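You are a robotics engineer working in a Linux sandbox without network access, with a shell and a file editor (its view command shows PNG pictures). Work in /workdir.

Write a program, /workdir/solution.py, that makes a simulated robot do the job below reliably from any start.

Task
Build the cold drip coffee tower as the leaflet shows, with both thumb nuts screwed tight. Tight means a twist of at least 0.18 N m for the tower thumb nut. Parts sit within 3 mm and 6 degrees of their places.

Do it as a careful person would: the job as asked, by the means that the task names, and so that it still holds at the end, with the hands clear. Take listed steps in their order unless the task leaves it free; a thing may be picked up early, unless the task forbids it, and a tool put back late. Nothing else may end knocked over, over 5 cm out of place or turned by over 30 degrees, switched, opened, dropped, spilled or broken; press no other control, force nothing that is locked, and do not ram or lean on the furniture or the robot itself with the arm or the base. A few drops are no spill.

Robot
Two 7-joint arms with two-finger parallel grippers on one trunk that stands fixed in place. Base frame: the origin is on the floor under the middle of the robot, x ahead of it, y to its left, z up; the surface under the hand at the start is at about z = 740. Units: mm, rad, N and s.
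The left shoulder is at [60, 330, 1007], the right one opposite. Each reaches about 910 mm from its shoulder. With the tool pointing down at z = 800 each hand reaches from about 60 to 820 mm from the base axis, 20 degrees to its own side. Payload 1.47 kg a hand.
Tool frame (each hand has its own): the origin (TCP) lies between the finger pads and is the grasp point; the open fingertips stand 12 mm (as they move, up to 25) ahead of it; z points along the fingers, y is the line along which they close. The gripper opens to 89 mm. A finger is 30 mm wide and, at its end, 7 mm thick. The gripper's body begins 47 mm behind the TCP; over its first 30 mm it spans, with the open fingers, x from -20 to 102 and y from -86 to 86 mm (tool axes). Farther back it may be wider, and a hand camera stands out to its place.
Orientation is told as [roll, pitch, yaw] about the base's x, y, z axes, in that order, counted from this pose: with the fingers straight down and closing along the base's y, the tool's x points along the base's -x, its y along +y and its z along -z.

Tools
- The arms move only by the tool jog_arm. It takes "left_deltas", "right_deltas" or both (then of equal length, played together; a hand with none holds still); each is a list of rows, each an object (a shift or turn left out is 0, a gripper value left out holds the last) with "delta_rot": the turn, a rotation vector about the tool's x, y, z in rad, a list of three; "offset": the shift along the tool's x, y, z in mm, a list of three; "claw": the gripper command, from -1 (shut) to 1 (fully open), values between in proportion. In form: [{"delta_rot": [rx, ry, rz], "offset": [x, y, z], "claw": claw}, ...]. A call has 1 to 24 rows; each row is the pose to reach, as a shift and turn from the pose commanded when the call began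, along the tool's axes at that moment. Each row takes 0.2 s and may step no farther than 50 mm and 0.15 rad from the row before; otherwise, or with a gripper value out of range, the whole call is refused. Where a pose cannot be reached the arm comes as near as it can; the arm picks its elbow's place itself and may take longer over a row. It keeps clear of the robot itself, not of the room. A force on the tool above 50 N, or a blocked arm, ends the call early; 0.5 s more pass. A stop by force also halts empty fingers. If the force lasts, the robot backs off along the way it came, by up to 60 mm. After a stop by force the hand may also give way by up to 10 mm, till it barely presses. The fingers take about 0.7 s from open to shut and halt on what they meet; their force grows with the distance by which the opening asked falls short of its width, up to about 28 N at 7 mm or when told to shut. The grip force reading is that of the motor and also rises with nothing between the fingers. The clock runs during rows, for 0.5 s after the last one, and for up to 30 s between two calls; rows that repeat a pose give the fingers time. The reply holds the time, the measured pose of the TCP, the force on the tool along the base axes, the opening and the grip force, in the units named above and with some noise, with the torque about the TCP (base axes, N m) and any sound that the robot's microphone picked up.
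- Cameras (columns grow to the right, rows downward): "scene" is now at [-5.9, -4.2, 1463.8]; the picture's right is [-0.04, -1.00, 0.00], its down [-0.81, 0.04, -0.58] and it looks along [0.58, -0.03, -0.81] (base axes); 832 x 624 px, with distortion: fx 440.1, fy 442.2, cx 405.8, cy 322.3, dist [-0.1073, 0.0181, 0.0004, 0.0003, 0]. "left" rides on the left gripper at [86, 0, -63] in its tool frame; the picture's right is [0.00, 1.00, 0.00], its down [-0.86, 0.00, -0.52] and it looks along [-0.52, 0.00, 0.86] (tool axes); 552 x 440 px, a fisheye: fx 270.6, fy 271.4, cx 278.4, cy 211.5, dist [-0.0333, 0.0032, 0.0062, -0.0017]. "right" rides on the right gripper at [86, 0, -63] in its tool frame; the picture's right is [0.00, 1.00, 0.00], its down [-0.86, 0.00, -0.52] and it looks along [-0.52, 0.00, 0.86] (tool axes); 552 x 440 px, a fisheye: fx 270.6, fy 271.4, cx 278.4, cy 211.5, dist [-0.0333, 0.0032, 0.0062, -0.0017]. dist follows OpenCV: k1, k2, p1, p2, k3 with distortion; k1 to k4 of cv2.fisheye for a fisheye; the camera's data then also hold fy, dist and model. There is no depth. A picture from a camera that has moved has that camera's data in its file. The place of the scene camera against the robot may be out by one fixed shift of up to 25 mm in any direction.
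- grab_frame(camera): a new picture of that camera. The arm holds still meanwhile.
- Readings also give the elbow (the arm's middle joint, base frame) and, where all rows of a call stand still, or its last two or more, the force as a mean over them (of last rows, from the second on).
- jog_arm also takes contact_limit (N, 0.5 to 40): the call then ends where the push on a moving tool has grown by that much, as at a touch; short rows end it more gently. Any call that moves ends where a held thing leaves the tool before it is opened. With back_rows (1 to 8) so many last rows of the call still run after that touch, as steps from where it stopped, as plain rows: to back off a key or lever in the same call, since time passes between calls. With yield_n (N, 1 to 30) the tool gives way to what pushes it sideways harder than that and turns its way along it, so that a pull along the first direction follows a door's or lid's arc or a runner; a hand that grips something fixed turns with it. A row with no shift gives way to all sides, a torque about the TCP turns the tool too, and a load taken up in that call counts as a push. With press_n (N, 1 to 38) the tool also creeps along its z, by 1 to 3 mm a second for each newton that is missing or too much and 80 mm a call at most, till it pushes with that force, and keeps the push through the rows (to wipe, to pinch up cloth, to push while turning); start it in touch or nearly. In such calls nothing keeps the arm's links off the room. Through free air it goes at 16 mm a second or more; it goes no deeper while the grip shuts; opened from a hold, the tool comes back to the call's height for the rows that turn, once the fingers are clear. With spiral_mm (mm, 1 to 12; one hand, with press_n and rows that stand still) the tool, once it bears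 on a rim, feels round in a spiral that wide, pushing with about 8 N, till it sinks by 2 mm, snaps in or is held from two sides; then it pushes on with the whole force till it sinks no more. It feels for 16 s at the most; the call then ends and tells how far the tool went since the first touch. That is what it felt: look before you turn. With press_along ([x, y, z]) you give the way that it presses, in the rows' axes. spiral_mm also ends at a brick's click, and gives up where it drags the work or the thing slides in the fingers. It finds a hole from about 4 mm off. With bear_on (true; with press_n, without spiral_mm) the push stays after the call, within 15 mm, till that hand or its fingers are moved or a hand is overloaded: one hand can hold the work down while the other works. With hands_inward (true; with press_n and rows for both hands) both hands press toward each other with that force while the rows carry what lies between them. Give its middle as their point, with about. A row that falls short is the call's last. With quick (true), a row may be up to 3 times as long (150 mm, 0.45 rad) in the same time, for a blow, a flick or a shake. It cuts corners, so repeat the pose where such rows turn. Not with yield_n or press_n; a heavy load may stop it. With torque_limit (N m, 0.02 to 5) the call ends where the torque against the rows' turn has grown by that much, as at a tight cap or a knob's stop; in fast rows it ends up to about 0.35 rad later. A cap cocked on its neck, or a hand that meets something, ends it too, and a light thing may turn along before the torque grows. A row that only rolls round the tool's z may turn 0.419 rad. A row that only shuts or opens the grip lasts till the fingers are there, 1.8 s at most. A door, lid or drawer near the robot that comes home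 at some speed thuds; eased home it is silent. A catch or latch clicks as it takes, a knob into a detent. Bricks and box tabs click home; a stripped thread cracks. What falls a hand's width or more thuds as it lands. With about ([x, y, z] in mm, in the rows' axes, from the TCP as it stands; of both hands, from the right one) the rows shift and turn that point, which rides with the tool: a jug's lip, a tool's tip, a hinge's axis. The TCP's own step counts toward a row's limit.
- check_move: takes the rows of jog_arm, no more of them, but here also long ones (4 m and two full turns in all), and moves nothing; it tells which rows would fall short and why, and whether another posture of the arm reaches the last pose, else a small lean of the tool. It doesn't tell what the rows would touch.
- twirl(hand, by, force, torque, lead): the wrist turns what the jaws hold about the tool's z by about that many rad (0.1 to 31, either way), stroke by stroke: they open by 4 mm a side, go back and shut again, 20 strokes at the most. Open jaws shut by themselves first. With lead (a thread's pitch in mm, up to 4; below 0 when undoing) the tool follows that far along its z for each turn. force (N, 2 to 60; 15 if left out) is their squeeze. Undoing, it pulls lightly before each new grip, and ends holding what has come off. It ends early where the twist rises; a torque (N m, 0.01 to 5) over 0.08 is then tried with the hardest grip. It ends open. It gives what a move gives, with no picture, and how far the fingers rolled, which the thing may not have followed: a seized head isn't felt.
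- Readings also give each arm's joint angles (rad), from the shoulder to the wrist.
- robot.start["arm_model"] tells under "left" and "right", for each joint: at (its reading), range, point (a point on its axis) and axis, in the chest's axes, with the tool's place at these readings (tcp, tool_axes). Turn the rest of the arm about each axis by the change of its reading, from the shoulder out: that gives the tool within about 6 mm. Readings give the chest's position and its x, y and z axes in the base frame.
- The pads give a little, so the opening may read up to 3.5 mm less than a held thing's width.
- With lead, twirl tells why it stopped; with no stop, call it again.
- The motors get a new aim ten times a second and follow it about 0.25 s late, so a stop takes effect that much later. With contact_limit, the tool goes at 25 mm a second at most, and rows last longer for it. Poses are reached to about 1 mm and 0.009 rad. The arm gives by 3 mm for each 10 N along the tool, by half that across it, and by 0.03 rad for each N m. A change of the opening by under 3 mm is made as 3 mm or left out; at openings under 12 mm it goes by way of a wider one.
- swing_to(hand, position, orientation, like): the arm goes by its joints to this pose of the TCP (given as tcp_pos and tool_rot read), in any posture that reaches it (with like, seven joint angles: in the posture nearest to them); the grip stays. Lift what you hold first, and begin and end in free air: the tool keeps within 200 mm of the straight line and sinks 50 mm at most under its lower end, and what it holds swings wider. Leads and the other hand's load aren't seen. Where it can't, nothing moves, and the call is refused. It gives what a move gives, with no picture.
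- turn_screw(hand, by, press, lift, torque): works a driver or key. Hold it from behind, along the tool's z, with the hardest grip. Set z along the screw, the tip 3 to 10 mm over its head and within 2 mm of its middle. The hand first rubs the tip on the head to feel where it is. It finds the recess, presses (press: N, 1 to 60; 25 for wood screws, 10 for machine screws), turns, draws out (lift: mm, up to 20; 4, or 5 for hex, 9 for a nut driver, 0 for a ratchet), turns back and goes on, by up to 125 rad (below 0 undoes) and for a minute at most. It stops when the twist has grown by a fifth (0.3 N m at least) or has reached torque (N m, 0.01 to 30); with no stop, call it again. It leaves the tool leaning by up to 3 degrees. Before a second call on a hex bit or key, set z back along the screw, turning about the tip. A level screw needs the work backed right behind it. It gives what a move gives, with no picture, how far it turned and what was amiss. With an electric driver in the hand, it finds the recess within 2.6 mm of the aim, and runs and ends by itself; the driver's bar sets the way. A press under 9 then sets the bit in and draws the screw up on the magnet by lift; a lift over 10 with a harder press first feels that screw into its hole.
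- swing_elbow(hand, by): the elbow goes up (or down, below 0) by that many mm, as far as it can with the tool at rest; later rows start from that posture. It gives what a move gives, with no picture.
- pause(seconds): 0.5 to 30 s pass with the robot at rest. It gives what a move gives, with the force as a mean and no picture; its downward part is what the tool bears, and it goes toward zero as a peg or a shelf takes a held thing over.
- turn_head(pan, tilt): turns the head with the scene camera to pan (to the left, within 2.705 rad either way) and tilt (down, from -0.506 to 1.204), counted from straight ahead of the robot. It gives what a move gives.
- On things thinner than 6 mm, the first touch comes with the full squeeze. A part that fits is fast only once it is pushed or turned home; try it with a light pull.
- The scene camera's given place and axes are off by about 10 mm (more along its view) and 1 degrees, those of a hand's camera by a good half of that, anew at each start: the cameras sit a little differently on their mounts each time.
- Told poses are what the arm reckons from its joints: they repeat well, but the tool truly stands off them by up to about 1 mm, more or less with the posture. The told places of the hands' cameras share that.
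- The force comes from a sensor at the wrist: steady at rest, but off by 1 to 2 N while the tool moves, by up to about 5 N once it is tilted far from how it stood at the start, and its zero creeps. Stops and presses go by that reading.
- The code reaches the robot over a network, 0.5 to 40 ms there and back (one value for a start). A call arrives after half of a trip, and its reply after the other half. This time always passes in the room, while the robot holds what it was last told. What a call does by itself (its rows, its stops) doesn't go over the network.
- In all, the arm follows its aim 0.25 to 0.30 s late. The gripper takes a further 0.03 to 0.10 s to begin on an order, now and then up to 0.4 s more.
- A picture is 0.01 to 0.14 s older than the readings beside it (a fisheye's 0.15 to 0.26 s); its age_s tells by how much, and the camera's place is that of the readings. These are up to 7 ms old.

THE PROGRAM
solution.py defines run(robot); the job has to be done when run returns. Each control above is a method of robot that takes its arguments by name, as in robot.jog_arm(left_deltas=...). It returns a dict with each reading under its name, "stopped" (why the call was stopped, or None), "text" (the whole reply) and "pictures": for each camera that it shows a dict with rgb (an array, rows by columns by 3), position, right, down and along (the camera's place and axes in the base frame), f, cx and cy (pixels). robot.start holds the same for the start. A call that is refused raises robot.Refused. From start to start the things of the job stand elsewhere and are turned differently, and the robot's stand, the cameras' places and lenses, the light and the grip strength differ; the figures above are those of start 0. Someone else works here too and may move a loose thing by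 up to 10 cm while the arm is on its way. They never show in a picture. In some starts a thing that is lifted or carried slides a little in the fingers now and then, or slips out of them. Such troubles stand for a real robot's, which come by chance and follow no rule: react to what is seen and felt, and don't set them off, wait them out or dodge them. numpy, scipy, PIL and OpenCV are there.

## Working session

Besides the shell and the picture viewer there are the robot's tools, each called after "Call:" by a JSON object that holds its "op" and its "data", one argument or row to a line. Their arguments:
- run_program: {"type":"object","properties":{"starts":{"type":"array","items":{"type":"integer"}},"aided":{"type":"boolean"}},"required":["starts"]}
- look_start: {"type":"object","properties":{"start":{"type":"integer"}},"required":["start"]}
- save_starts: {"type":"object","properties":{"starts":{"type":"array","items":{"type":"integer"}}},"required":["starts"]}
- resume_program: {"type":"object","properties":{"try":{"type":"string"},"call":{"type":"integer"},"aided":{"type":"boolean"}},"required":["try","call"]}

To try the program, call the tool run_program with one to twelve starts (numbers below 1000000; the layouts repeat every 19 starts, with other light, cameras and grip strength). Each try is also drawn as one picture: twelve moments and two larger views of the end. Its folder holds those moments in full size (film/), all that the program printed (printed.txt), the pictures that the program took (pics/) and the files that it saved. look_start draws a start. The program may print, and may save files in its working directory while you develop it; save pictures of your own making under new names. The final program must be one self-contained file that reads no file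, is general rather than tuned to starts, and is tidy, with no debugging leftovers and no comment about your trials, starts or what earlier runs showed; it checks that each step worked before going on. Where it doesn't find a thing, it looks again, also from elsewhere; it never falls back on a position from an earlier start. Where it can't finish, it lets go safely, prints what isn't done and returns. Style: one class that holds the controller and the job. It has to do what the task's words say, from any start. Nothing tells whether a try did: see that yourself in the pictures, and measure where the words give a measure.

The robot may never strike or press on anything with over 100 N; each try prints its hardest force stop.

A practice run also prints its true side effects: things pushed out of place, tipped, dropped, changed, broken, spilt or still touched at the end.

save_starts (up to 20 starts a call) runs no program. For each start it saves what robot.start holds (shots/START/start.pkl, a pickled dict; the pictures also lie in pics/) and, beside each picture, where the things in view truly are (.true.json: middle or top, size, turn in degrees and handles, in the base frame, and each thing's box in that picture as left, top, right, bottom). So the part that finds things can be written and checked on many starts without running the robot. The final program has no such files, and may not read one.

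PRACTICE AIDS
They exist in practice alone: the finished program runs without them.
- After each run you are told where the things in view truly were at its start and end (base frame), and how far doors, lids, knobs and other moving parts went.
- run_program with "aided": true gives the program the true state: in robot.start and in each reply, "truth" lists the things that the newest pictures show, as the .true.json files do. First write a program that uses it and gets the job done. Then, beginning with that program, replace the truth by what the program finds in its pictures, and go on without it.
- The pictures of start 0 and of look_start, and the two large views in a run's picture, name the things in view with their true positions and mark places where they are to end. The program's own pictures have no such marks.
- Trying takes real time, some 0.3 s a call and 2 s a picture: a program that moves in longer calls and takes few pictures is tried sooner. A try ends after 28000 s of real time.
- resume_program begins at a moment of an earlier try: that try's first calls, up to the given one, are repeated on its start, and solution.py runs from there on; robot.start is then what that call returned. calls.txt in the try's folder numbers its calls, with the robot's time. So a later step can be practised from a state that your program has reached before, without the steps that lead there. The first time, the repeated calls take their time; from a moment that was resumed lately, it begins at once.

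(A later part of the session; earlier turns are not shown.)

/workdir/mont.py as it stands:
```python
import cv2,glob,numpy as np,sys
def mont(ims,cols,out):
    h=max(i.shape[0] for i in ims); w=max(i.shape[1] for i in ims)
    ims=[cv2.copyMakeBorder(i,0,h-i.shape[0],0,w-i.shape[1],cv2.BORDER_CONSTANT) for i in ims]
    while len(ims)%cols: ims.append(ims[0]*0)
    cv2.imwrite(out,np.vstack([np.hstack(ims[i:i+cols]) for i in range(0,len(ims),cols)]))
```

```bash
cd /workdir && ls && wc -l src/*.py && cat src/00_head.py
```

```text
cam0.py
dev.py
dump.py
e1.py
e2.py
kin.py
lib0.py
mont.py
pics
runs
shots
solution.py
src
start0
t1.py
t2.py
t3.py
t4.py
t5.py
t6.py
vis0.py
   96 src/00_head.py
  131 src/10_geom.py
  167 src/20_camera.py
  394 total
"""Builds the cold drip coffee tower in the order of its leaflet.

The hand cameras are calibrated on a survey of the table. Every part is then found by its colour
and outline, gripped in a way that suits both its spot and its seat, measured in the hand, and
lowered into the seat under a force limit. Units: mm, rad, N.
"""
import itertools
from types import SimpleNamespace as Record

import cv2
import numpy as np
from scipy import ndimage
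from scipy.optimize import least_squares
from scipy.spatial.transform import Rotation

UP = np.array([0.0, 0.0, 1.0])
SIDE = {"left": 1, "right": -1}
TOOL_DOWN = np.diag([-1.0, 1.0, -1.0])
CAMERA_PLACE = np.array([86.1, 0.0, -62.7])
CAMERA_AXES = Rotation.from_matrix([[0, 1, 0], [-0.8553, 0, -0.5182], [-0.5182, 0, 0.8553]]).as_matrix()
ROD_X, ROD_TOP, SLAB = 66.0, 204.0, 20.0


def cylinder(radius, z0, z1, x=0.0):
    """A solid as centre, half sizes and a flag for being round."""
    return [x, 0.0, (z0 + z1) / 2, radius, radius, (z1 - z0) / 2, 1.0]


def box(x0, x1, y0, y1, z0, z1):
    return [(x0 + x1) / 2, (y0 + y1) / 2, (z0 + z1) / 2, abs(x1 - x0) / 2, abs(y1 - y0) / 2, abs(z1 - z0) / 2, 0.0]


def shape(colour, count, solids, holes=(), rests=(), band=None, plug=0.0):
    """A kind of thing, with its origin under its middle.

    holes: rims as (x, z, radius). rests: tilts in degrees, besides upright, at which it can lie.
    band: radius and heights of the wall that the fingers take. plug: how deep it enters its seat.
    """
    solids = np.array(solids)
    return Record(colour=colour, count=count, solids=solids, holes=holes, rests=rests, band=band, plug=plug,
                  height=(solids[:, 2] + solids[:, 5]).max(), radius=np.hypot(solids[:, 3], solids[:, 4] * (1 - solids[:, 6])).max())


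SHAPES = {
    "base": shape("slate", 1, [box(-95, 95, -50, 50, 0, SLAB)] + [cylinder(4, SLAB, ROD_TOP, x) for x in (-ROD_X, ROD_X)],
                  [(0, SLAB, 28)]),
    "plate": shape("red", 2, [box(-85, 85, -26, 26, 0, 10)], [(-ROD_X, 10, 5), (0, 10, 15.5), (ROD_X, 10, 5)], band=(26, 0, 10)),
    "block": shape("table", 1, [box(-100, 100, -30, 30, 0, 22)], [(-65, 22, 6), (0, 22, 10.5)]),
    "rack": shape("table", 1, [box(-115, 115, -30, 30, 0, 12)] + [cylinder(4, 12, 32, x) for x in (-90, -30, 30, 90)]),
    "flask": shape("blue", 1, [cylinder(10, 0, 10), cylinder(27, 10, 62)], [(0, 62, 25)], (32, 72, 90, 180), (27, 10, 62), 10),
    "funnel": shape("white", 1, [cylinder(24, 0, 5), cylinder(27, 5, 15)], [], (), (27, 5, 15), 5),
    "spreader": shape("black", 1, [cylinder(19, 0, 6), cylinder(24, 6, 16)], [], (), (24, 6, 16), 6),
    "basket": shape("steel", 1, [cylinder(21, 0, 25), cylinder(24, 25, 37)], [(0, 37, 20)], (83, 180), (24, 25, 37), 25),
    "beaker": shape("glass", 1, [cylinder(27, 0, 55)], [(0, 55, 25)], (90,), (27, 0, 55), 5),
    "nozzle": shape("brass", 1, [cylinder(3.5, 0, 8), cylinder(14.5, 8, 17), cylinder(19, 17, 33)], [(0, 33, 11)],
                    (38, 64, 90, 180), (19, 17, 33), 17),
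    "nut": shape("brass", 2, [cylinder(13, 0, 14)], [(0, 14, 5)], (90,), (13, 0, 14)),
    "cup": shape("amber", 1, [cylinder(14.5, 0, 8), cylinder(24, 8, 42)], [(0, 42, 22)], (40, 90, 180), (24, 8, 42), 8),
    "lid": shape("red", 1, [cylinder(24, 0, 6), cylinder(27, 6, 13), cylinder(8, 13, 27)], [], (), (8, 13, 27), 6),
    "post": shape("red", 4, [cylinder(10, 0, 75)], [(0, 0, 5), (0, 75, 5)], (90,), (10, 0, 75)),
}

# Colours as (log red/green, log green/blue, log green) less those of the table top.
# Each entry is a stretch from one such colour to another, and the spread around it.
COLOURS = {
    "table": [((-0.02, -0.10, 0.12), (0.07, 0.17, -0.55), (0.018, 0.035, 0.10))],
    "red": [((0.13, -0.21, -0.45), (0.45, -0.03, -1.00), (0.05, 0.06, 0.20)),
            ((0.30, 0.15, -0.80), (0.54, 0.17, -1.55), (0.07, 0.08, 0.22))],
    "brass": [((0.02, 0.58, 0.05), (0.30, 1.30, -0.90), (0.07, 0.17, 0.28))],
    "amber": [((0.09, 0.11, -0.13), (0.27, 0.46, -0.46), (0.025, 0.06, 0.08)),
              ((0.02, -0.12, 0.03), (0.09, 0.10, -0.13), (0.015, 0.04, 0.07))],
    "blue": [((-0.24, -0.35, -0.05), (-0.48, -0.58, -0.50), (0.06, 0.08, 0.16))],
    "glass": [((-0.08, -0.11, 0.02), (-0.19, -0.20, -0.10), (0.017, 0.04, 0.08))],
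    "white": [((-0.11, -0.21, 0.17), (-0.125, -0.26, 0.34), (0.015, 0.03, 0.07))],
    "steel": [((-0.13, -0.27, 0.10), (-0.12, -0.23, -0.60), (0.02, 0.04, 0.10))],
    "slate": [((-0.17, -0.32, -0.40), (-0.16, -0.28, -0.70), (0.017, 0.035, 0.10))],
    "black": [((-0.15, -0.30, -0.80), (-0.14, -0.28, -1.25), (0.022, 0.04, 0.12))],
}
COLOUR_INDEX = {name: i for i, name in enumerate(COLOURS)}


class Trouble(Exception):
    """A step did not work out as planned."""


class ColdDripTower:
    """The controller and the job."""

    def __init__(self, robot):
        self.robot = robot
        self.reading = robot.start
        self.table = 740.0
        self.mount = {hand: np.zeros(6) for hand in SIDE}
        self.things = []
        self.masks = {}
```

```bash
cd /workdir && cat src/10_geom.py src/20_camera.py dev.py
```

```text
    # ------------------------------------------------------------------ solids

    @staticmethod
    def turn(vector):
        return Rotation.from_rotvec(vector).as_matrix()

    @classmethod
    def attitude(cls, yaw, tilt=0.0, roll=0.0):
        """Tool axes with the camera looking toward yaw; a positive tilt leans the fingers that way too."""
        return cls.turn(UP * yaw) @ cls.turn([roll, 0, 0]) @ cls.turn([0, -tilt, 0]) @ TOOL_DOWN

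    @staticmethod
    def thing(kind, p, R):
        return Record(kind=kind, solids=SHAPES[kind].solids, p=np.array(p, float), R=np.array(R, float), seated=False)

    @staticmethod
    def middle(thing):
        return thing.p + thing.R[:, 2] * SHAPES[thing.kind].height / 2

    @staticmethod
    def fingertip(opening):
        """How far the fingertips stand ahead of the TCP."""
        return np.sqrt(55 ** 2 - (opening / 2 - 8.1) ** 2) - 29.2

    @classmethod
    def gripper(cls, opening):
        """The hand as boxes in the tool frame."""
        tip, gap = cls.fingertip(opening), opening / 2
        solids = [box(-24, 33, -53, 53, -80, -47), box(-34, 37, -52, 52, -150, -80), box(-40, 40, -42, 52, -200, -150),
                  box(-58, -34, -17, 17, -121, -83), box(75, 111, -14, 14, -99, -66)]
        solids += [box(x, x + 10, -7, 7, z - 18, z) for x, z in zip((37, 47, 57, 67), (-108, -102, -95, -89))]
        for s in (-1, 1):
            solids += [box(-15, 15, s * gap, s * (gap + 7), tip - 10, tip),
                       box(-15, 15, s * gap, s * (gap + 13), tip - 44, tip - 10),
                       box(-16, 16, s * min(gap, 16 + 0.3 * gap), s * (gap + 19), -47, tip - 43),
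                       box(-8, 8, s * (gap + 10), s * (gap + 32), tip - 70, tip - 54),
                       box(-8, 8, s * (gap + 10), s * (gap + 45), tip - 95, tip - 68)]
        return np.array(solids)

    @staticmethod
    def gather(bodies):
        """Centres, axes, half sizes and roundness of all solids of these bodies, in the base frame."""
        if not bodies:
            return np.zeros((0, 3)), np.zeros((0, 3, 3)), np.zeros((0, 3)), np.zeros(0, bool)
        solids = np.vstack([b.solids for b in bodies])
        return (np.vstack([b.solids[:, :3] @ b.R.T + b.p for b in bodies]),
                np.vstack([np.broadcast_to(b.R, (len(b.solids), 3, 3)) for b in bodies]), solids[:, 3:6], solids[:, 6] > 0)

    @classmethod
    def distance(cls, points, bodies, beyond=60.0):
        """Signed distance of points from the nearest of the bodies, capped at beyond."""
        flat = points.reshape(-1, 3)
        best = np.full(len(flat), beyond)
        low, high = flat.min(0), flat.max(0)
        for centre, axes, half, is_round in zip(*cls.gather(bodies)):
            extent = np.abs(axes) @ half + beyond
            if (centre + extent < low).any() or (centre - extent > high).any():
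                continue
            near = np.flatnonzero((np.abs(flat - centre) < extent).all(1))
            q = np.abs((flat[near] - centre) @ axes)
            q = np.c_[np.hypot(q[:, 0], q[:, 1]), q[:, 2]] - half[1:] if is_round else q - half
            best[near] = np.minimum(best[near], np.linalg.norm(np.maximum(q, 0), axis=1) + np.minimum(q.max(1), 0))
        return best.reshape(points.shape[:-1])

    @classmethod
    def hidden(cls, eye, points, bodies, grow):
        """Which points lie behind one of the bodies, each grown by that much, as seen from the eye."""
        centre, axes, half, is_round = cls.gather(bodies)
        if not len(points) or not len(centre):
            return np.zeros(len(points), bool)
        ray = points.mean(0) - eye
        along = np.clip((centre - eye) @ ray / (ray @ ray), 0, 1)
        spread = np.linalg.norm(points - points.mean(0), axis=1).max() + abs(grow)
        near = np.linalg.norm(eye + along[:, None] * ray - centre, axis=1) < np.linalg.norm(half, axis=1) + spread
        axes, half, is_round = axes[near], half[near, None] + grow, is_round[near, None]
        o = (eye - centre[near])[:, None] @ axes
        d = (points - eye) @ axes + 1e-9
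        first, second = (-half - o) / d, (half - o) / d
        enter, leave = np.minimum(first, second).max(2), np.maximum(first, second).min(2)
        a, b = (d[..., :2] ** 2).sum(2), (o * d)[..., :2].sum(2)
        root = np.sqrt(np.maximum(b * b - a * ((o[..., :2] ** 2).sum(2) - half[..., 0] ** 2), 0))
        enter = np.where(is_round, np.maximum(enter, (-b - root) / a), enter)
        leave = np.where(is_round, np.minimum(leave, (-b + root) / a), leave)
        return ((enter < leave) & (enter < 1) & (leave > 0)).any(0)

    @classmethod
    def skin(cls, solids, step):
        """Points about that far apart on the surfaces of solids."""
        points = []
        for *centre, hx, hy, hz, is_round in solids:
            x, y, z = (np.linspace(-h, h, int(np.ceil(2 * h / step)) + 1) for h in (hx, hy, hz))
            if is_round:
                angle = np.linspace(0, 2 * np.pi, max(8, int(2 * np.pi * hx / step)), endpoint=False)
                grid = np.array([(hx * np.cos(a), hx * np.sin(a), h) for a in angle for h in z])
            else:
                grid = np.array(list(itertools.product(x, y, z)))
                grid = grid[np.isclose(np.abs(grid), [hx, hy, hz]).any(1)]
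            points.append(grid + centre)
        points = np.vstack(points)
        return points[cls.distance(points, [Record(solids=solids, p=np.zeros(3), R=np.eye(3))]) > -1]

    @classmethod
    def outline(cls, thing, eye, step):
        """Points and tangents along those edges and flanks of a thing that it shows to the eye."""
        local = thing.R.T @ (eye - thing.p)
        lines, rims = [], list(SHAPES[thing.kind].holes)
        for *centre, hx, hy, hz, is_round in thing.solids:
            centre, half = np.array(centre), np.array([hx, hy, hz])
            if is_round:
                if hx > 4:
                    rims += [(centre[0], centre[2] + s * hz, hx) for s in (-1, 1)]
                x, y = local[:2] - centre[:2]
                if np.hypot(x, y) > 1.2 * hx:
                    for a in np.arctan2(y, x) + np.array([-1, 1]) * np.arccos(hx / np.hypot(x, y)):
                        lines.append((centre + [hx * np.cos(a), hx * np.sin(a), 0], UP, hz))
            else:
                for axis, s, t in itertools.product(range(3), (-1, 1), (-1, 1)):
                    lines.append((centre + half * np.roll([0, s, t], axis), np.eye(3)[axis], half[axis]))
        points, tangents = [], []
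        for centre, direction, half in lines:
            n = max(1, int(2 * half / step))
            points.append(centre + np.outer((np.arange(n) + 0.5) / n * 2 - 1, direction) * max(half - 1.5, 0))
            tangents.append(np.tile(direction, (n, 1)))
        for x, z, radius in rims:
            a = np.linspace(0, 2 * np.pi, max(12, int(2 * np.pi * radius / step)), endpoint=False)
            points.append(np.c_[x + radius * np.cos(a), radius * np.sin(a), np.full(len(a), z)])
            tangents.append(np.c_[-np.sin(a), np.cos(a), 0 * a])
        points, tangents = np.vstack(points) @ thing.R.T + thing.p, np.vstack(tangents) @ thing.R.T
        shown = ~cls.hidden(eye, points, [thing], -0.2)
        return points[shown], tangents[shown]

    # ------------------------------------------------------------------ cameras

    def view(self, hand, picture, opening):
        """A hand camera's picture with all that is needed to measure in it."""
        told = Rotation.from_matrix([picture["right"], picture["down"], picture["along"]]).as_matrix()
        tool = told.T @ CAMERA_AXES
        fingers = Record(solids=self.gripper(opening)[[0] + list(range(9, 19))], R=tool,
                         p=np.array(picture["position"]) - tool @ CAMERA_PLACE)
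        view = Record(hand=hand, opening=opening, rgb=np.asarray(picture["rgb"], np.uint8), told=told, fingers=fingers,
                      told_eye=np.array(picture["position"], float), dist=picture["dist"], colours=None,
                      focal=np.array([picture["f"], picture["fy"]]), centre=np.array([picture["cx"], picture["cy"]]))
        view.smooth = cv2.GaussianBlur(view.rgb.astype(np.float32), (0, 0), 0.6)
        view.grain = self.edge_field(cv2.GaussianBlur(view.smooth, (0, 0), 0.8), 3.0)
        self.aim(view, self.mount[hand])
        return view

    def aim(self, view, mount):
        """Sets the camera's true place and axes: the told ones, corrected by how it sits on its mount."""
        view.eye = view.told_eye + view.told.T @ mount[3:]
        view.axes = self.turn(mount[:3]) @ view.told

    @staticmethod
    def lens(view, angle):
        k, a = view.dist, angle * angle
        return 1 + a * (k[0] + a * (k[1] + a * (k[2] + a * k[3])))

    def project(self, view, points):
        local = (points - view.eye.astype(points.dtype)) @ view.axes.T.astype(points.dtype)
        radius = np.hypot(local[..., 0], local[..., 1]) + 1e-6
        angle = np.minimum(np.arctan2(radius, local[..., 2]), 1.4)
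        return local[..., :2] * (angle * self.lens(view, angle) / radius)[..., None] * view.focal + view.centre

    def rays(self, view, pixels):
        """Unit directions through pixels, in the camera's axes."""
        flat = (pixels - view.centre) / view.focal
        angle = radius = np.linalg.norm(flat, axis=-1, keepdims=True) + 1e-9
        for _ in range(6):
            angle = radius / self.lens(view, angle)
        return np.concatenate([flat * np.sin(angle) / radius, np.cos(angle)], -1)

    @staticmethod
    def sample(image, pixels):
        """The image's values at pixels given as rows by columns by two; zero outside it."""
        pixels = pixels.astype(np.float32)
        if image.ndim == 2 or image.shape[2] <= 4:
            return cv2.remap(image, pixels, None, cv2.INTER_LINEAR)
        return np.dstack([cv2.remap(image[..., i:i + 4], pixels, None, cv2.INTER_LINEAR) for i in range(0, image.shape[2], 4)])

    @staticmethod
    def in_picture(view, pixels):
        size = np.array(view.rgb.shape[1::-1])
        return (pixels > 5).all(-1) & (pixels < size - 6).all(-1) & (np.linalg.norm(pixels - size / 2, axis=-1) < 0.485 * size[0])

    def free_pixels(self, view):
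        """One where the picture shows the room, zero where it shows the hand or nothing."""
        rows, columns = view.rgb.shape[:2]
        pixels = np.stack(np.meshgrid(np.arange(1.5, columns, 4), np.arange(1.5, rows, 4)), -1)
        far = view.eye + 400 * self.rays(view, pixels).reshape(-1, 3) @ view.axes
        free = self.in_picture(view, pixels) & ~self.hidden(view.eye, far, [view.fingers], 4.0).reshape(pixels.shape[:2])
        return cv2.resize(free.astype(np.float32), (columns, rows), interpolation=cv2.INTER_NEAREST)

    @staticmethod
    def edge_field(image, faint):
        """Edge direction as a doubled angle's cosine and sine, fading to zero on edges weaker than faint."""
        gx, gy = (cv2.Sobel(image, cv2.CV_32F, *order, scale=1 / 8) for order in ((1, 0), (0, 1)))
        xx, yy, xy = (gx * gx).sum(2), (gy * gy).sum(2), (gx * gy).sum(2)
        return np.dstack([xx - yy, 2 * xy]) / (xx + yy + faint ** 2)[..., None]

    def colours(self, view):
        """For each pixel the chance of each named colour, and a last channel for the pixel being usable."""
        if view.colours is None:
            log = np.log(view.smooth + 8)
            tone = np.dstack([log[..., 0] - log[..., 1], log[..., 1] - log[..., 2], log[..., 1]])
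            free = self.free_pixels(view)
            x, y = np.meshgrid(np.arange(320, 760, 4.0), np.arange(-560, 460, 4.0))
            pixels = self.project(view, np.dstack([x, y, np.full_like(x, self.table)]))
            top = self.sample(tone, pixels)[self.sample(free, pixels) > 0.99]
            warm = top[(top[:, 0] > 0.03) & (top[:, 0] < 0.3) & (top[:, 1] > 0.13) & (top[:, 1] < 0.6)]
            tone -= np.median(warm if len(warm) > 100 else tone[free > 0], axis=0)
            chances = np.zeros(tone.shape[:2] + (len(COLOURS),), np.float32)
            for i, stretches in enumerate(COLOURS.values()):
                for start, end, spread in np.float32(stretches):
                    span, offset = (end - start) / spread, (tone - start) / spread
                    offset -= np.clip(offset @ span / (span @ span), 0, 1)[..., None] * span
                    weight = 1 / (spread.prod() * (1 + np.linalg.norm(span) / 2.5))
                    chances[..., i] += weight * (1 + (offset ** 2).sum(2) / 8) ** -5.5
            chances *= (free / (chances.sum(2) + 0.3))[..., None]
            view.colours = np.dstack([chances, free])
        return view.colours

    def normals(self, view, points, tangents):
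        """The pixels of edge points and the unit normals of the edge there."""
        pixels = self.project(view, points)
        along = self.project(view, points + 0.1 * tangents) - pixels
        return pixels, along[:, ::-1] * [1, -1] / (np.linalg.norm(along, axis=1, keepdims=True) + 1e-9)

    def find_edges(self, image, pixels, normals, reach):
        """How far along its normal each pixel has an edge, and how much that edge is to be trusted."""
        steps = np.arange(-reach - 1, reach + 1.01, 0.5)
        line = pixels[:, None] + steps[:, None] * normals[:, None]
        beside = (normals[:, ::-1] * [1, -1])[:, None]
        profile = sum(self.sample(image, line + s * beside) for s in (-1, 0, 1)) / 3
        slope = np.linalg.norm(profile[:, 2:] - profile[:, :-2], axis=2)
        before, here, after, steps = slope[:, :-2], slope[:, 1:-1], slope[:, 2:], steps[2:-2]
        merit = ((here >= before) & (here > after)) * here / (here + 12) * np.exp(-0.5 * (steps / reach) ** 2)
        pick = np.arange(len(pixels)), merit.argmax(1)
        before, here, after = before[pick], here[pick], after[pick]
        offset = steps[pick[1]] + np.clip(0.25 * (before - after) / np.minimum(before - 2 * here + after, -1e-6), -0.25, 0.25)
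        return offset, (merit[pick] > 0) * here ** 2 / (here ** 2 + 6.0 ** 2)

    def calibrate(self, hand, views):
        """Finds how a camera sits on its mount from features that its views share and from the open fingertips."""
        sift, found = cv2.SIFT_create(1500, contrastThreshold=0.015), []
        for view in views:
            rows, columns = np.indices(view.rgb.shape[:2])
            mask = self.in_picture(view, np.dstack([columns, rows])) & ((rows < 225) | ((rows < 330) & (abs(columns - view.centre[0]) < 75)))
            keys, marks = sift.detectAndCompute(cv2.cvtColor(view.rgb, cv2.COLOR_RGB2GRAY), mask.astype(np.uint8))
            found.append((self.rays(view, np.array([key.pt for key in keys]) - 0.25), marks))
        pairs = [(i, j, found[i][0][a.queryIdx], found[j][0][a.trainIdx])
                 for i, j in itertools.combinations(range(len(views)), 2)
                 for a, b in cv2.BFMatcher().knnMatch(found[i][1], found[j][1], k=2) if a.distance < 0.75 * b.distance]
        first, second, ray_a, ray_b = map(np.array, zip(*pairs))
        told_eyes, told = np.array([v.told_eye for v in views]), np.array([v.told for v in views])

        def mismatch(mount):
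            eyes, axes = told_eyes + mount[3:] @ told, self.turn(mount[:3]) @ told
            a, b = (ray_a[:, None] @ axes[first])[:, 0], (ray_b[:, None] @ axes[second])[:, 0]
            between = eyes[second] - eyes[first]
            scale = np.sqrt((np.cross(a, between) ** 2 + np.cross(b, between) ** 2).sum(1))
            return np.r_[(np.cross(a, b) * between).sum(1) / scale * views[0].focal[0], mount[:3] / 0.03, mount[3:] / 15]

        def solve(errors, mount, scale):
            return least_squares(errors, mount, loss="cauchy", f_scale=scale, x_scale=[0.003] * 3 + [1] * 3).x

        mount = np.zeros(6)
        for scale in (4, 1.5, 0.5):
            mount = solve(mismatch, mount, scale)

        view = views[0]
        still = np.median([v.smooth for v in views], axis=0)
        points, tangents = self.fingertip_edges(view.opening)
        points, tangents = points @ view.fingers.R.T + view.fingers.p, tangents @ view.fingers.R.T
        for reach in (9, 4, 2):
            self.aim(view, mount)
            pixels, normals = self.normals(view, points, tangents)
            offset, trust = self.find_edges(still, pixels, normals, reach)

            def with_fingers(trial):
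                self.aim(view, trial)
                miss = trust * (((self.project(view, points) - pixels) * normals).sum(1) - offset)
                return np.r_[mismatch(trial), np.tile(miss / (reach / 2), 12)]

            mount = solve(with_fingers, mount, 0.5)
        self.mount[hand] = mount
        for view in views:
            self.aim(view, mount)

    @classmethod
    def fingertip_edges(cls, opening):
        """Points and tangents, in the tool frame, along the outer edge and the end of each finger."""
        tip, gap = cls.fingertip(opening), opening / 2
        edges = []
        for s in (-1, 1):
            edges += [((FX, s * (gap + FT), tip - z), (0, 0, 1)) for z in np.linspace(2, 8, 7)]
            edges += [((FX, s * (gap + y), tip + FZ), (0, 1, 0)) for y in np.linspace(3, 6, 7)]
        return np.array(edges).transpose(1, 0, 2)

import glob,json,pickle,time,sys,os
src=''.join(open(f).read() for f in sorted(glob.glob('/workdir/src/*.py')))
exec(compile(src,'/tmp/all.py','exec')); open('/tmp/all.py','w').write(src)
from mont import mont
np.set_printoptions(precision=2,suppress=True,linewidth=200)
class Fake:
    def __init__(s,st): s.start=pickle.load(open(f'/workdir/shots/{st%19}/start.pkl','rb'))
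def pic(f):
    c=json.load(open(f[:-4]+'.json')); c['rgb']=cv2.imread(f)[...,::-1].copy(); return f.split('_')[-1][:-4],c
DIRS=[f'runs/009_start{i}' for i in range(12)]+['runs/008_start14']
def load_survey(d,calib=True,skip=4,n=16):
    T=ColdDripTower(Fake(int(d.split('start')[-1])))
    V=[T.view(*pic(f),88.9) for f in sorted(glob.glob(d+'/pics/*.png'))[skip:skip+n]]
    if calib:
        for h in SIDE: T.calibrate(h,[v for v in V if v.hand==h])
    return T,V
def draw(T,v,things,sc=3,crop=None,occ=()):
    im=cv2.resize(v.rgb[...,::-1],None,fx=sc,fy=sc,interpolation=cv2.INTER_CUBIC); U=[]
    for t in things:
        P,_=T.outline(t,v.eye,3.0 if sc>1.9 else 4.0); P=P[~T.hidden(v.eye,P,[v.fingers]+[o for o in list(things)+list(occ) if o is not t],-0.2)]
        for u in (T.project(v,P)+0.5)*sc-0.5: cv2.circle(im,tuple(np.round(u*16).astype(int).tolist()),12,(0,255,0),-1,cv2.LINE_AA,4); U.append(u)
    if crop:
        c=np.mean(U,0) if U else np.array(im.shape[1::-1])/2
        im=cv2.getRectSubPix(im,(crop,crop),(float(round(c[0])),float(round(c[1]))))
    return cv2.rotate(im,cv2.ROTATE_180)
```

```bash
cd /workdir && cat lib0.py kin.py e1.py e2.py t6.py mont.py dump.py; ls runs; cat runs/009_start0/truth.json | head -c 2500
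```

```text
import numpy as np, cv2, pickle
from scipy.spatial.transform import Rotation as Rot
R0=np.diag([-1.,1,-1])
def rpy2R(r): return Rot.from_euler('xyz',r).as_matrix()@R0
def R2rpy(R): return Rot.from_matrix(R@R0).as_euler('xyz')
class X:
    def __init__(s,robot):
        s.r=robot; s.last=robot.start
        s.P={h:np.array(s.last[h+'_tcp_pos'],float) for h in('left','right')}
        s.R={h:rpy2R(s.last[h+'_tool_rot']) for h in('left','right')}
    def sync(s,h):
        s.P[h]=np.array(s.last[h+'_tcp_pos'],float); s.R[h]=rpy2R(s.last[h+'_tool_rot'])
    def move(s,h,p=None,rpy=None,claw=None,step=45,hold=0,**kw):
        p=s.P[h] if p is None else np.array(p,float); R=s.R[h] if rpy is None else rpy2R(rpy)
        while True:
            d=s.R[h].T@(p-s.P[h]); rv=Rot.from_matrix(s.R[h].T@R).as_rotvec()
            n=max(1,int(np.ceil(max(np.linalg.norm(d)/step,np.linalg.norm(rv)/0.14))))
            m=min(n,24-hold)
            rows=[dict(offset=list(map(float,d*(i+1)/n)),delta_rot=list(map(float,rv*(i+1)/n))) for i in range(m)]
            rows+= [dict(rows[-1]) for _ in range(hold)]
            if claw is not None: rows[0]['claw']=claw
            s.last=s.r.jog_arm(**{h+'_deltas':rows},**kw)
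            s.P[h]=s.P[h]+s.R[h]@d*m/n; s.R[h]=s.R[h]@Rot.from_rotvec(rv*m/n).as_matrix()
            if s.last['stopped']:
                print('STOP',s.last['stopped']); s.sync(h); break
            if m==n: break
        return s.last
    def show(s,h):
        print(h,{k[len(h)+1:]:v for k,v in s.last.items() if k.startswith(h)}, s.last['t'])
    def arms(s):
        s.A={h:Arm(s.r.start['arm_model'][h],np.array(s.r.start['chest position'])) for h in('left','right')}
    def solve(s,h,p,R):
        a=s.A[h]; az=np.arctan2(p[1]-a.pt[0][1],p[0]-a.pt[0][0])*a.ax[0][2]
        q,e=a.ik(np.array([p],float),R[None],[az,0.3,0,1.7,0,1.1,0])
        return q[0],e[0]
    def swing(s,h,p,rpy):
        q,e=s.solve(h,p,rpy2R(rpy))
        s.last=s.r.swing_to(hand=h,position=list(map(float,p)),orientation=list(map(float,rpy)),like=list(map(float,q)))
        if s.last['stopped']: print('swing',h,np.round(p),q.round(2),round(e,1),'->',s.last[h+'_joint angles'],s.last[h+'_tcp_pos'],s.last['stopped'],s.last['t'])
        s.P[h]=np.array(p,float); s.R[h]=rpy2R(rpy)
def campose(target,az,el,dist):
    rpy=[0,-(np.pi/2-el-0.545),az]; R=rpy2R(rpy)
    return np.array(target)-R@np.array([-0.518,0,0.855])*dist-R@np.array([86,0,-63.]),rpy
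def rodrigues(axis, ang):
    """Rotation matrices about one unit axis for an array of angles."""
    K=np.array([[0,-axis[2],axis[1]],[axis[2],0,-axis[0]],[-axis[1],axis[0],0]])
    a=np.asarray(ang)[...,None,None]
    return np.eye(3)+np.sin(a)*K+(1-np.cos(a))*(K@K)
class Arm:
    def __init__(s,m,chest):
        s.at=np.array(m['at']); s.lo,s.hi=np.array(m['range']).T
        s.pt=np.array(m['point'])+chest; s.ax=np.array(m['axis']); s.ax/=np.linalg.norm(s.ax,axis=1)[:,None]
        s.tcp=np.array(m['tcp'])+chest; s.R=Rot.from_matrix(np.array(m['tool_axes']).T).as_matrix()
    def fk(s,q):
        q=np.atleast_2d(q); n=len(q)
        R=np.tile(np.eye(3),(n,1,1)); t=np.zeros((n,3)); P=[];A=[]
        for j in range(7):
            P.append(R@s.pt[j]+t); A.append(R@s.ax[j])
            R=R@rodrigues(s.ax[j],q[:,j]-s.at[j]); t=P[-1]-R@s.pt[j]
        return R@s.tcp+t,R@s.R,np.stack(P,1),np.stack(A,1)
    def ik(s,p,Rt,q0,it=40):
        q=np.array(np.broadcast_to(q0,(len(p),7)),float)
        for i in range(it):
            x,R,P,A=s.fk(q)
            e=np.hstack([(p-x)/300,Rot.from_matrix(Rt@R.transpose(0,2,1)).as_rotvec()])
            J=np.concatenate([np.cross(A,x[:,None]-P)/300,A],2).transpose(0,2,1)
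            Ji=J.transpose(0,2,1)@np.linalg.inv(J@J.transpose(0,2,1)+1e-3*np.eye(6))
            z=np.zeros_like(q)
            if i<it-8: z[:,2]=-0.5*q[:,2]; z[:,4]=-0.1*q[:,4]
            d=(Ji@(e-(J@z[...,None])[...,0])[...,None])[...,0]+z
            d*=np.minimum(1,0.4/np.maximum(np.abs(d).max(1),1e-9))[:,None]
            q+=d
            q[:,6]=(q[:,6]+np.pi)%(2*np.pi)-np.pi
            q[:,:6]=np.clip(q[:,:6],s.lo[:6]+0.05,s.hi[:6]-0.05)
        x,R,_,_=s.fk(q)
        return q,np.linalg.norm(p-x,axis=1)+300*Rot.from_matrix(Rt@R.transpose(0,2,1)).magnitude()
def tip(w): return 12+np.sqrt(55**2-(w/2-8.1)**2)-41.2
def run(robot):
    x=X(robot); x.arms()
    h='right'; yaw=0.15; t=0.8
    R=rpy2R([0,-t,yaw]); g=np.array([684,30,815.])-R[:,2]*12
    x.swing('left',[350,450,1050],[0,0,3.14])
    x.swing(h,g-R[:,2]*60+[0,0,60],[0,-t,yaw]); x.move(h,claw=-0.2,hold=2); x.move(h,g-R[:,2]*40); robot.grab_frame(camera=h)
    x.move(h,g,step=10); x.move(h,claw=-1,hold=3); x.show(h); robot.grab_frame(camera=h)
    for i in range(8):
        x.move(h,x.P[h]+[-10,0,0],step=5,contact_limit=20); print(x.last[h+'_tcp_pos'],x.last[h+'_contact_force'],x.last[h+'_wrist_torque'])
    for i in range(4):
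        x.move(h,x.P[h]+[0,0,2],hold=2); print(x.last[h+'_tcp_pos'],x.last[h+'_contact_force'],x.last[h+'_wrist_torque'])
    robot.grab_frame(camera=h)
    x.move(h,x.P[h]+[0,0,-8],step=3)
    x.move(h,claw=-0.2,hold=2);x.move(h,x.P[h]-R[:,2]*60); robot.grab_frame(camera='scene')
import json,time
def run(robot):
    x=X(robot); x.arms(); T={}
    def keep(r):
        for t in r.get('truth',[]): T[(t['name'],tuple(t['centre']))]=t
    keep(robot.start); log=[]
    for h,s in(('left',1),('right',-1)): x.move(h,[x.P[h][0],x.P[h][1],1100])
    for h,s in(('left',1),('right',-1)): x.swing(h,[300,400*s,1100],[0,0,np.pi])
    keep(robot.grab_frame(camera='scene'))
    for h,s in(('left',1),('right',-1)):
        for px,py,yaw,tilt in ((360,470,0,-.25),(590,470,0,-.45),(480,300,1.5,.0),(620,150,0,-.45),(470,200,-1.5,-.1),(450,300,-2.7,-.1),(450,250,-1.2,-.5),(360,120,0,-.25)):
            x.move(h,[px,py*s,1060],[0,-tilt,np.pi+yaw*s],hold=2)
            r=robot.grab_frame(camera=h); keep(r)
            log.append((h,x.P[h].round(1).tolist(),r.get(h+'_tcp_pos'),x.last[h+'_tcp_pos'],x.last[h+'_joint angles'],x.last['stopped']))
        x.move(h,[300,400*s,1100],[0,0,np.pi])
    json.dump(dict(truth=list(T.values()),log=log),open('truth.json','w'))
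import dev; from dev import *
out=pickle.load(open('/tmp/mounts.pkl','rb'))
dev.FX=15;dev.FT=7.6;dev.FZ=-1.8
for d in DIRS:
    T,V=load_survey(d,False)
    for h in SIDE:
        W=[v for v in V if v.hand==h]; v=W[0]; T.aim(v,out[d,h]); still=np.median([v.smooth for v in W],axis=0)
        P,Tg=T.fingertip_edges(88.9); P=P@v.fingers.R.T+v.fingers.p; Tg=Tg@v.fingers.R.T
        px,n=T.normals(v,P,Tg); o,tr=T.find_edges(still,px,n,6)
        k=np.linalg.norm(v.eye-P[0])/270
        T.calibrate(h,W)
        print(d[9:],h,np.median(o.reshape(4,7),1),tr.min().round(2),np.degrees((T.mount[h]-out[d,h])[:3]),CAMERA_AXES.T@(T.mount[h]-out[d,h])[3:],end=' ')
        px,n=T.normals(v,P,Tg); o,tr=T.find_edges(still,px,n,3); print(np.median(o.reshape(4,7),1))
import cv2,glob,numpy as np,sys
def mont(ims,cols,out):
    h=max(i.shape[0] for i in ims); w=max(i.shape[1] for i in ims)
    ims=[cv2.copyMakeBorder(i,0,h-i.shape[0],0,w-i.shape[1],cv2.BORDER_CONSTANT) for i in ims]
    while len(ims)%cols: ims.append(ims[0]*0)
    cv2.imwrite(out,np.vstack([np.hstack(ims[i:i+cols]) for i in range(0,len(ims),cols)]))
import json,sys
ab={'amber filter cup':'cup','beaker funnel':'fun','blue water flask':'flask','brass drip nozzle':'noz','coffee beaker':'beak','drip tower base':'BASE','mesh basket':'bask','spreader lid':'spr','tower plate':'plate','tower post':'post','tower thumb nut':'nut','wooden flask lid':'lid'}
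for s in map(int,sys.argv[1:]):
    th={}
    for c in ['scene','left','right']:
        for t in json.load(open(f'shots/{s}/pics/000_{c}.true.json'))['things']:
            k=(t['name'],tuple(t['centre']))
            if k not in th: th[k]=t
    o=[]
    for k,t in sorted(th.items()):
        n=ab.get(t['name'],t['name'])
        x=f"{n}({t['centre'][0]:.0f},{t['centre'][1]:.0f}"
        if n in('BASE','plate') or t['tilt']: x+=f",yaw{t['yaw']:.0f}"
        if t['tilt']: x+=f",TILT{t['tilt']}"
        if t['foot_top_z'][0]!=740: x+=f",z{t['foot_top_z'][0]:.0f}"
        o.append(x+')')
    print(s,' '.join(o))
002_start0
003_start0
004_start0
005_start0
006_start0
007_start3
008_start14
009_start0
009_start1
009_start10
009_start11
009_start2
009_start3
009_start4
009_start5
009_start6
009_start7
009_start8
009_start9
{"truth": [{"name": "drip tower base", "centre": [509.0, -47.0, 842.0], "size": [190.0, 100.0, 204.0], "yaw": -96.0, "tilt": 0, "foot_top_z": [740.0, 944.0]}, {"name": "coffee beaker", "centre": [523.0, 457.0, 767.0], "size": [54.0, 54.0, 55.0], "yaw": 58.0, "tilt": 0, "foot_top_z": [740.0, 795.0]}, {"name": "beaker funnel", "centre": [371.0, 109.0, 747.0], "size": [54.0, 54.0, 15.0], "yaw": 177.0, "tilt": 0, "foot_top_z": [740.0, 755.0]}, {"name": "amber filter cup", "centre": [351.0, -115.0, 761.0], "size": [48.0, 48.0, 42.0], "yaw": -4.0, "tilt": 0, "foot_top_z": [740.0, 782.0]}, {"name": "mesh basket", "centre": [400.0, -218.0, 758.0], "size": [48.0, 48.0, 37.0], "yaw": 19.0, "tilt": 0, "foot_top_z": [740.0, 777.0]}, {"name": "spreader lid", "centre": [419.0, -505.0, 748.0], "size": [48.0, 48.0, 16.0], "yaw": 18.0, "tilt": 0, "foot_top_z": [740.0, 756.0]}, {"name": "brass drip nozzle", "centre": [564.0, -383.0, 756.0], "size": [38.0, 38.0, 33.0], "yaw":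 -107.0, "tilt": 0, "foot_top_z": [740.0, 773.0]}, {"name": "blue water flask", "centre": [398.0, -326.0, 771.0], "size": [54.0, 54.0, 62.0], "yaw": 105.0, "tilt": 0, "foot_top_z": [740.0, 802.0]}, {"name": "wooden flask lid", "centre": [482.0, -361.0, 775.0], "size": [54.0, 54.0, 27.0], "yaw": -90.0, "tilt": 0, "foot_top_z": [762.0, 789.0]}, {"name": "tower post", "centre": [443.0, 124.0, 777.0], "size": [20.0, 19.0, 75.0], "yaw": -5.0, "tilt": 0, "foot_top_z": [740.0, 815.0]}, {"name": "tower post", "centre": [307.0, 191.0, 777.0], "size": [20.0, 19.0, 75.0], "yaw": -175.0, "tilt": 0, "foot_top_z": [740.0, 815.0]}, {"name": "tower post", "centre": [692.0, 254.0, 777.0], "size": [20.0, 19.0, 75.0], "yaw": 36.0, "tilt": 0, "foot_top_z": [740.0, 815.0]}, {"name": "tower post", "centre": [432.0, 235.0, 787.0], "size": [20.0, 19.0, 75.0], "yaw": 7.0, "tilt": 0, "foot_top_z": [750.0, 825.0]}, {"name": "tower plate", "centre": [437.0, 270.0, 745.0], "size": [170.0, 52.0, 10.0], "yaw": -94.0, "tilt": 0, "foot_top_z": [740.0, 750.0]}, {"name": "tower plate", "centre": [658.0, -241.0, 745.0], "size": [170.0, 52.0, 10.0], "yaw": -81.0, "tilt": 0, "foot_top_z": [740.0, 750.0]}, {"name": "tower thumb nut", "centre": [661.0, 111.0, 747.0], "size": [26.0, 25.0, 14.0], "yaw": -5.0, "tilt": 0, "foot_top_z": [740.0, 754.0]}], "log": [["left", [360.0, 470.0, 1060.0], null, [359.7, 470.0, 1060.1], [-0.288, -0.709, -0.166, 2.44, -0.009, 1.178, -0.428], null], ["left", [590.0, 470.0, 1060.0], null, [590.0, 469.7, 1060.0], [
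```

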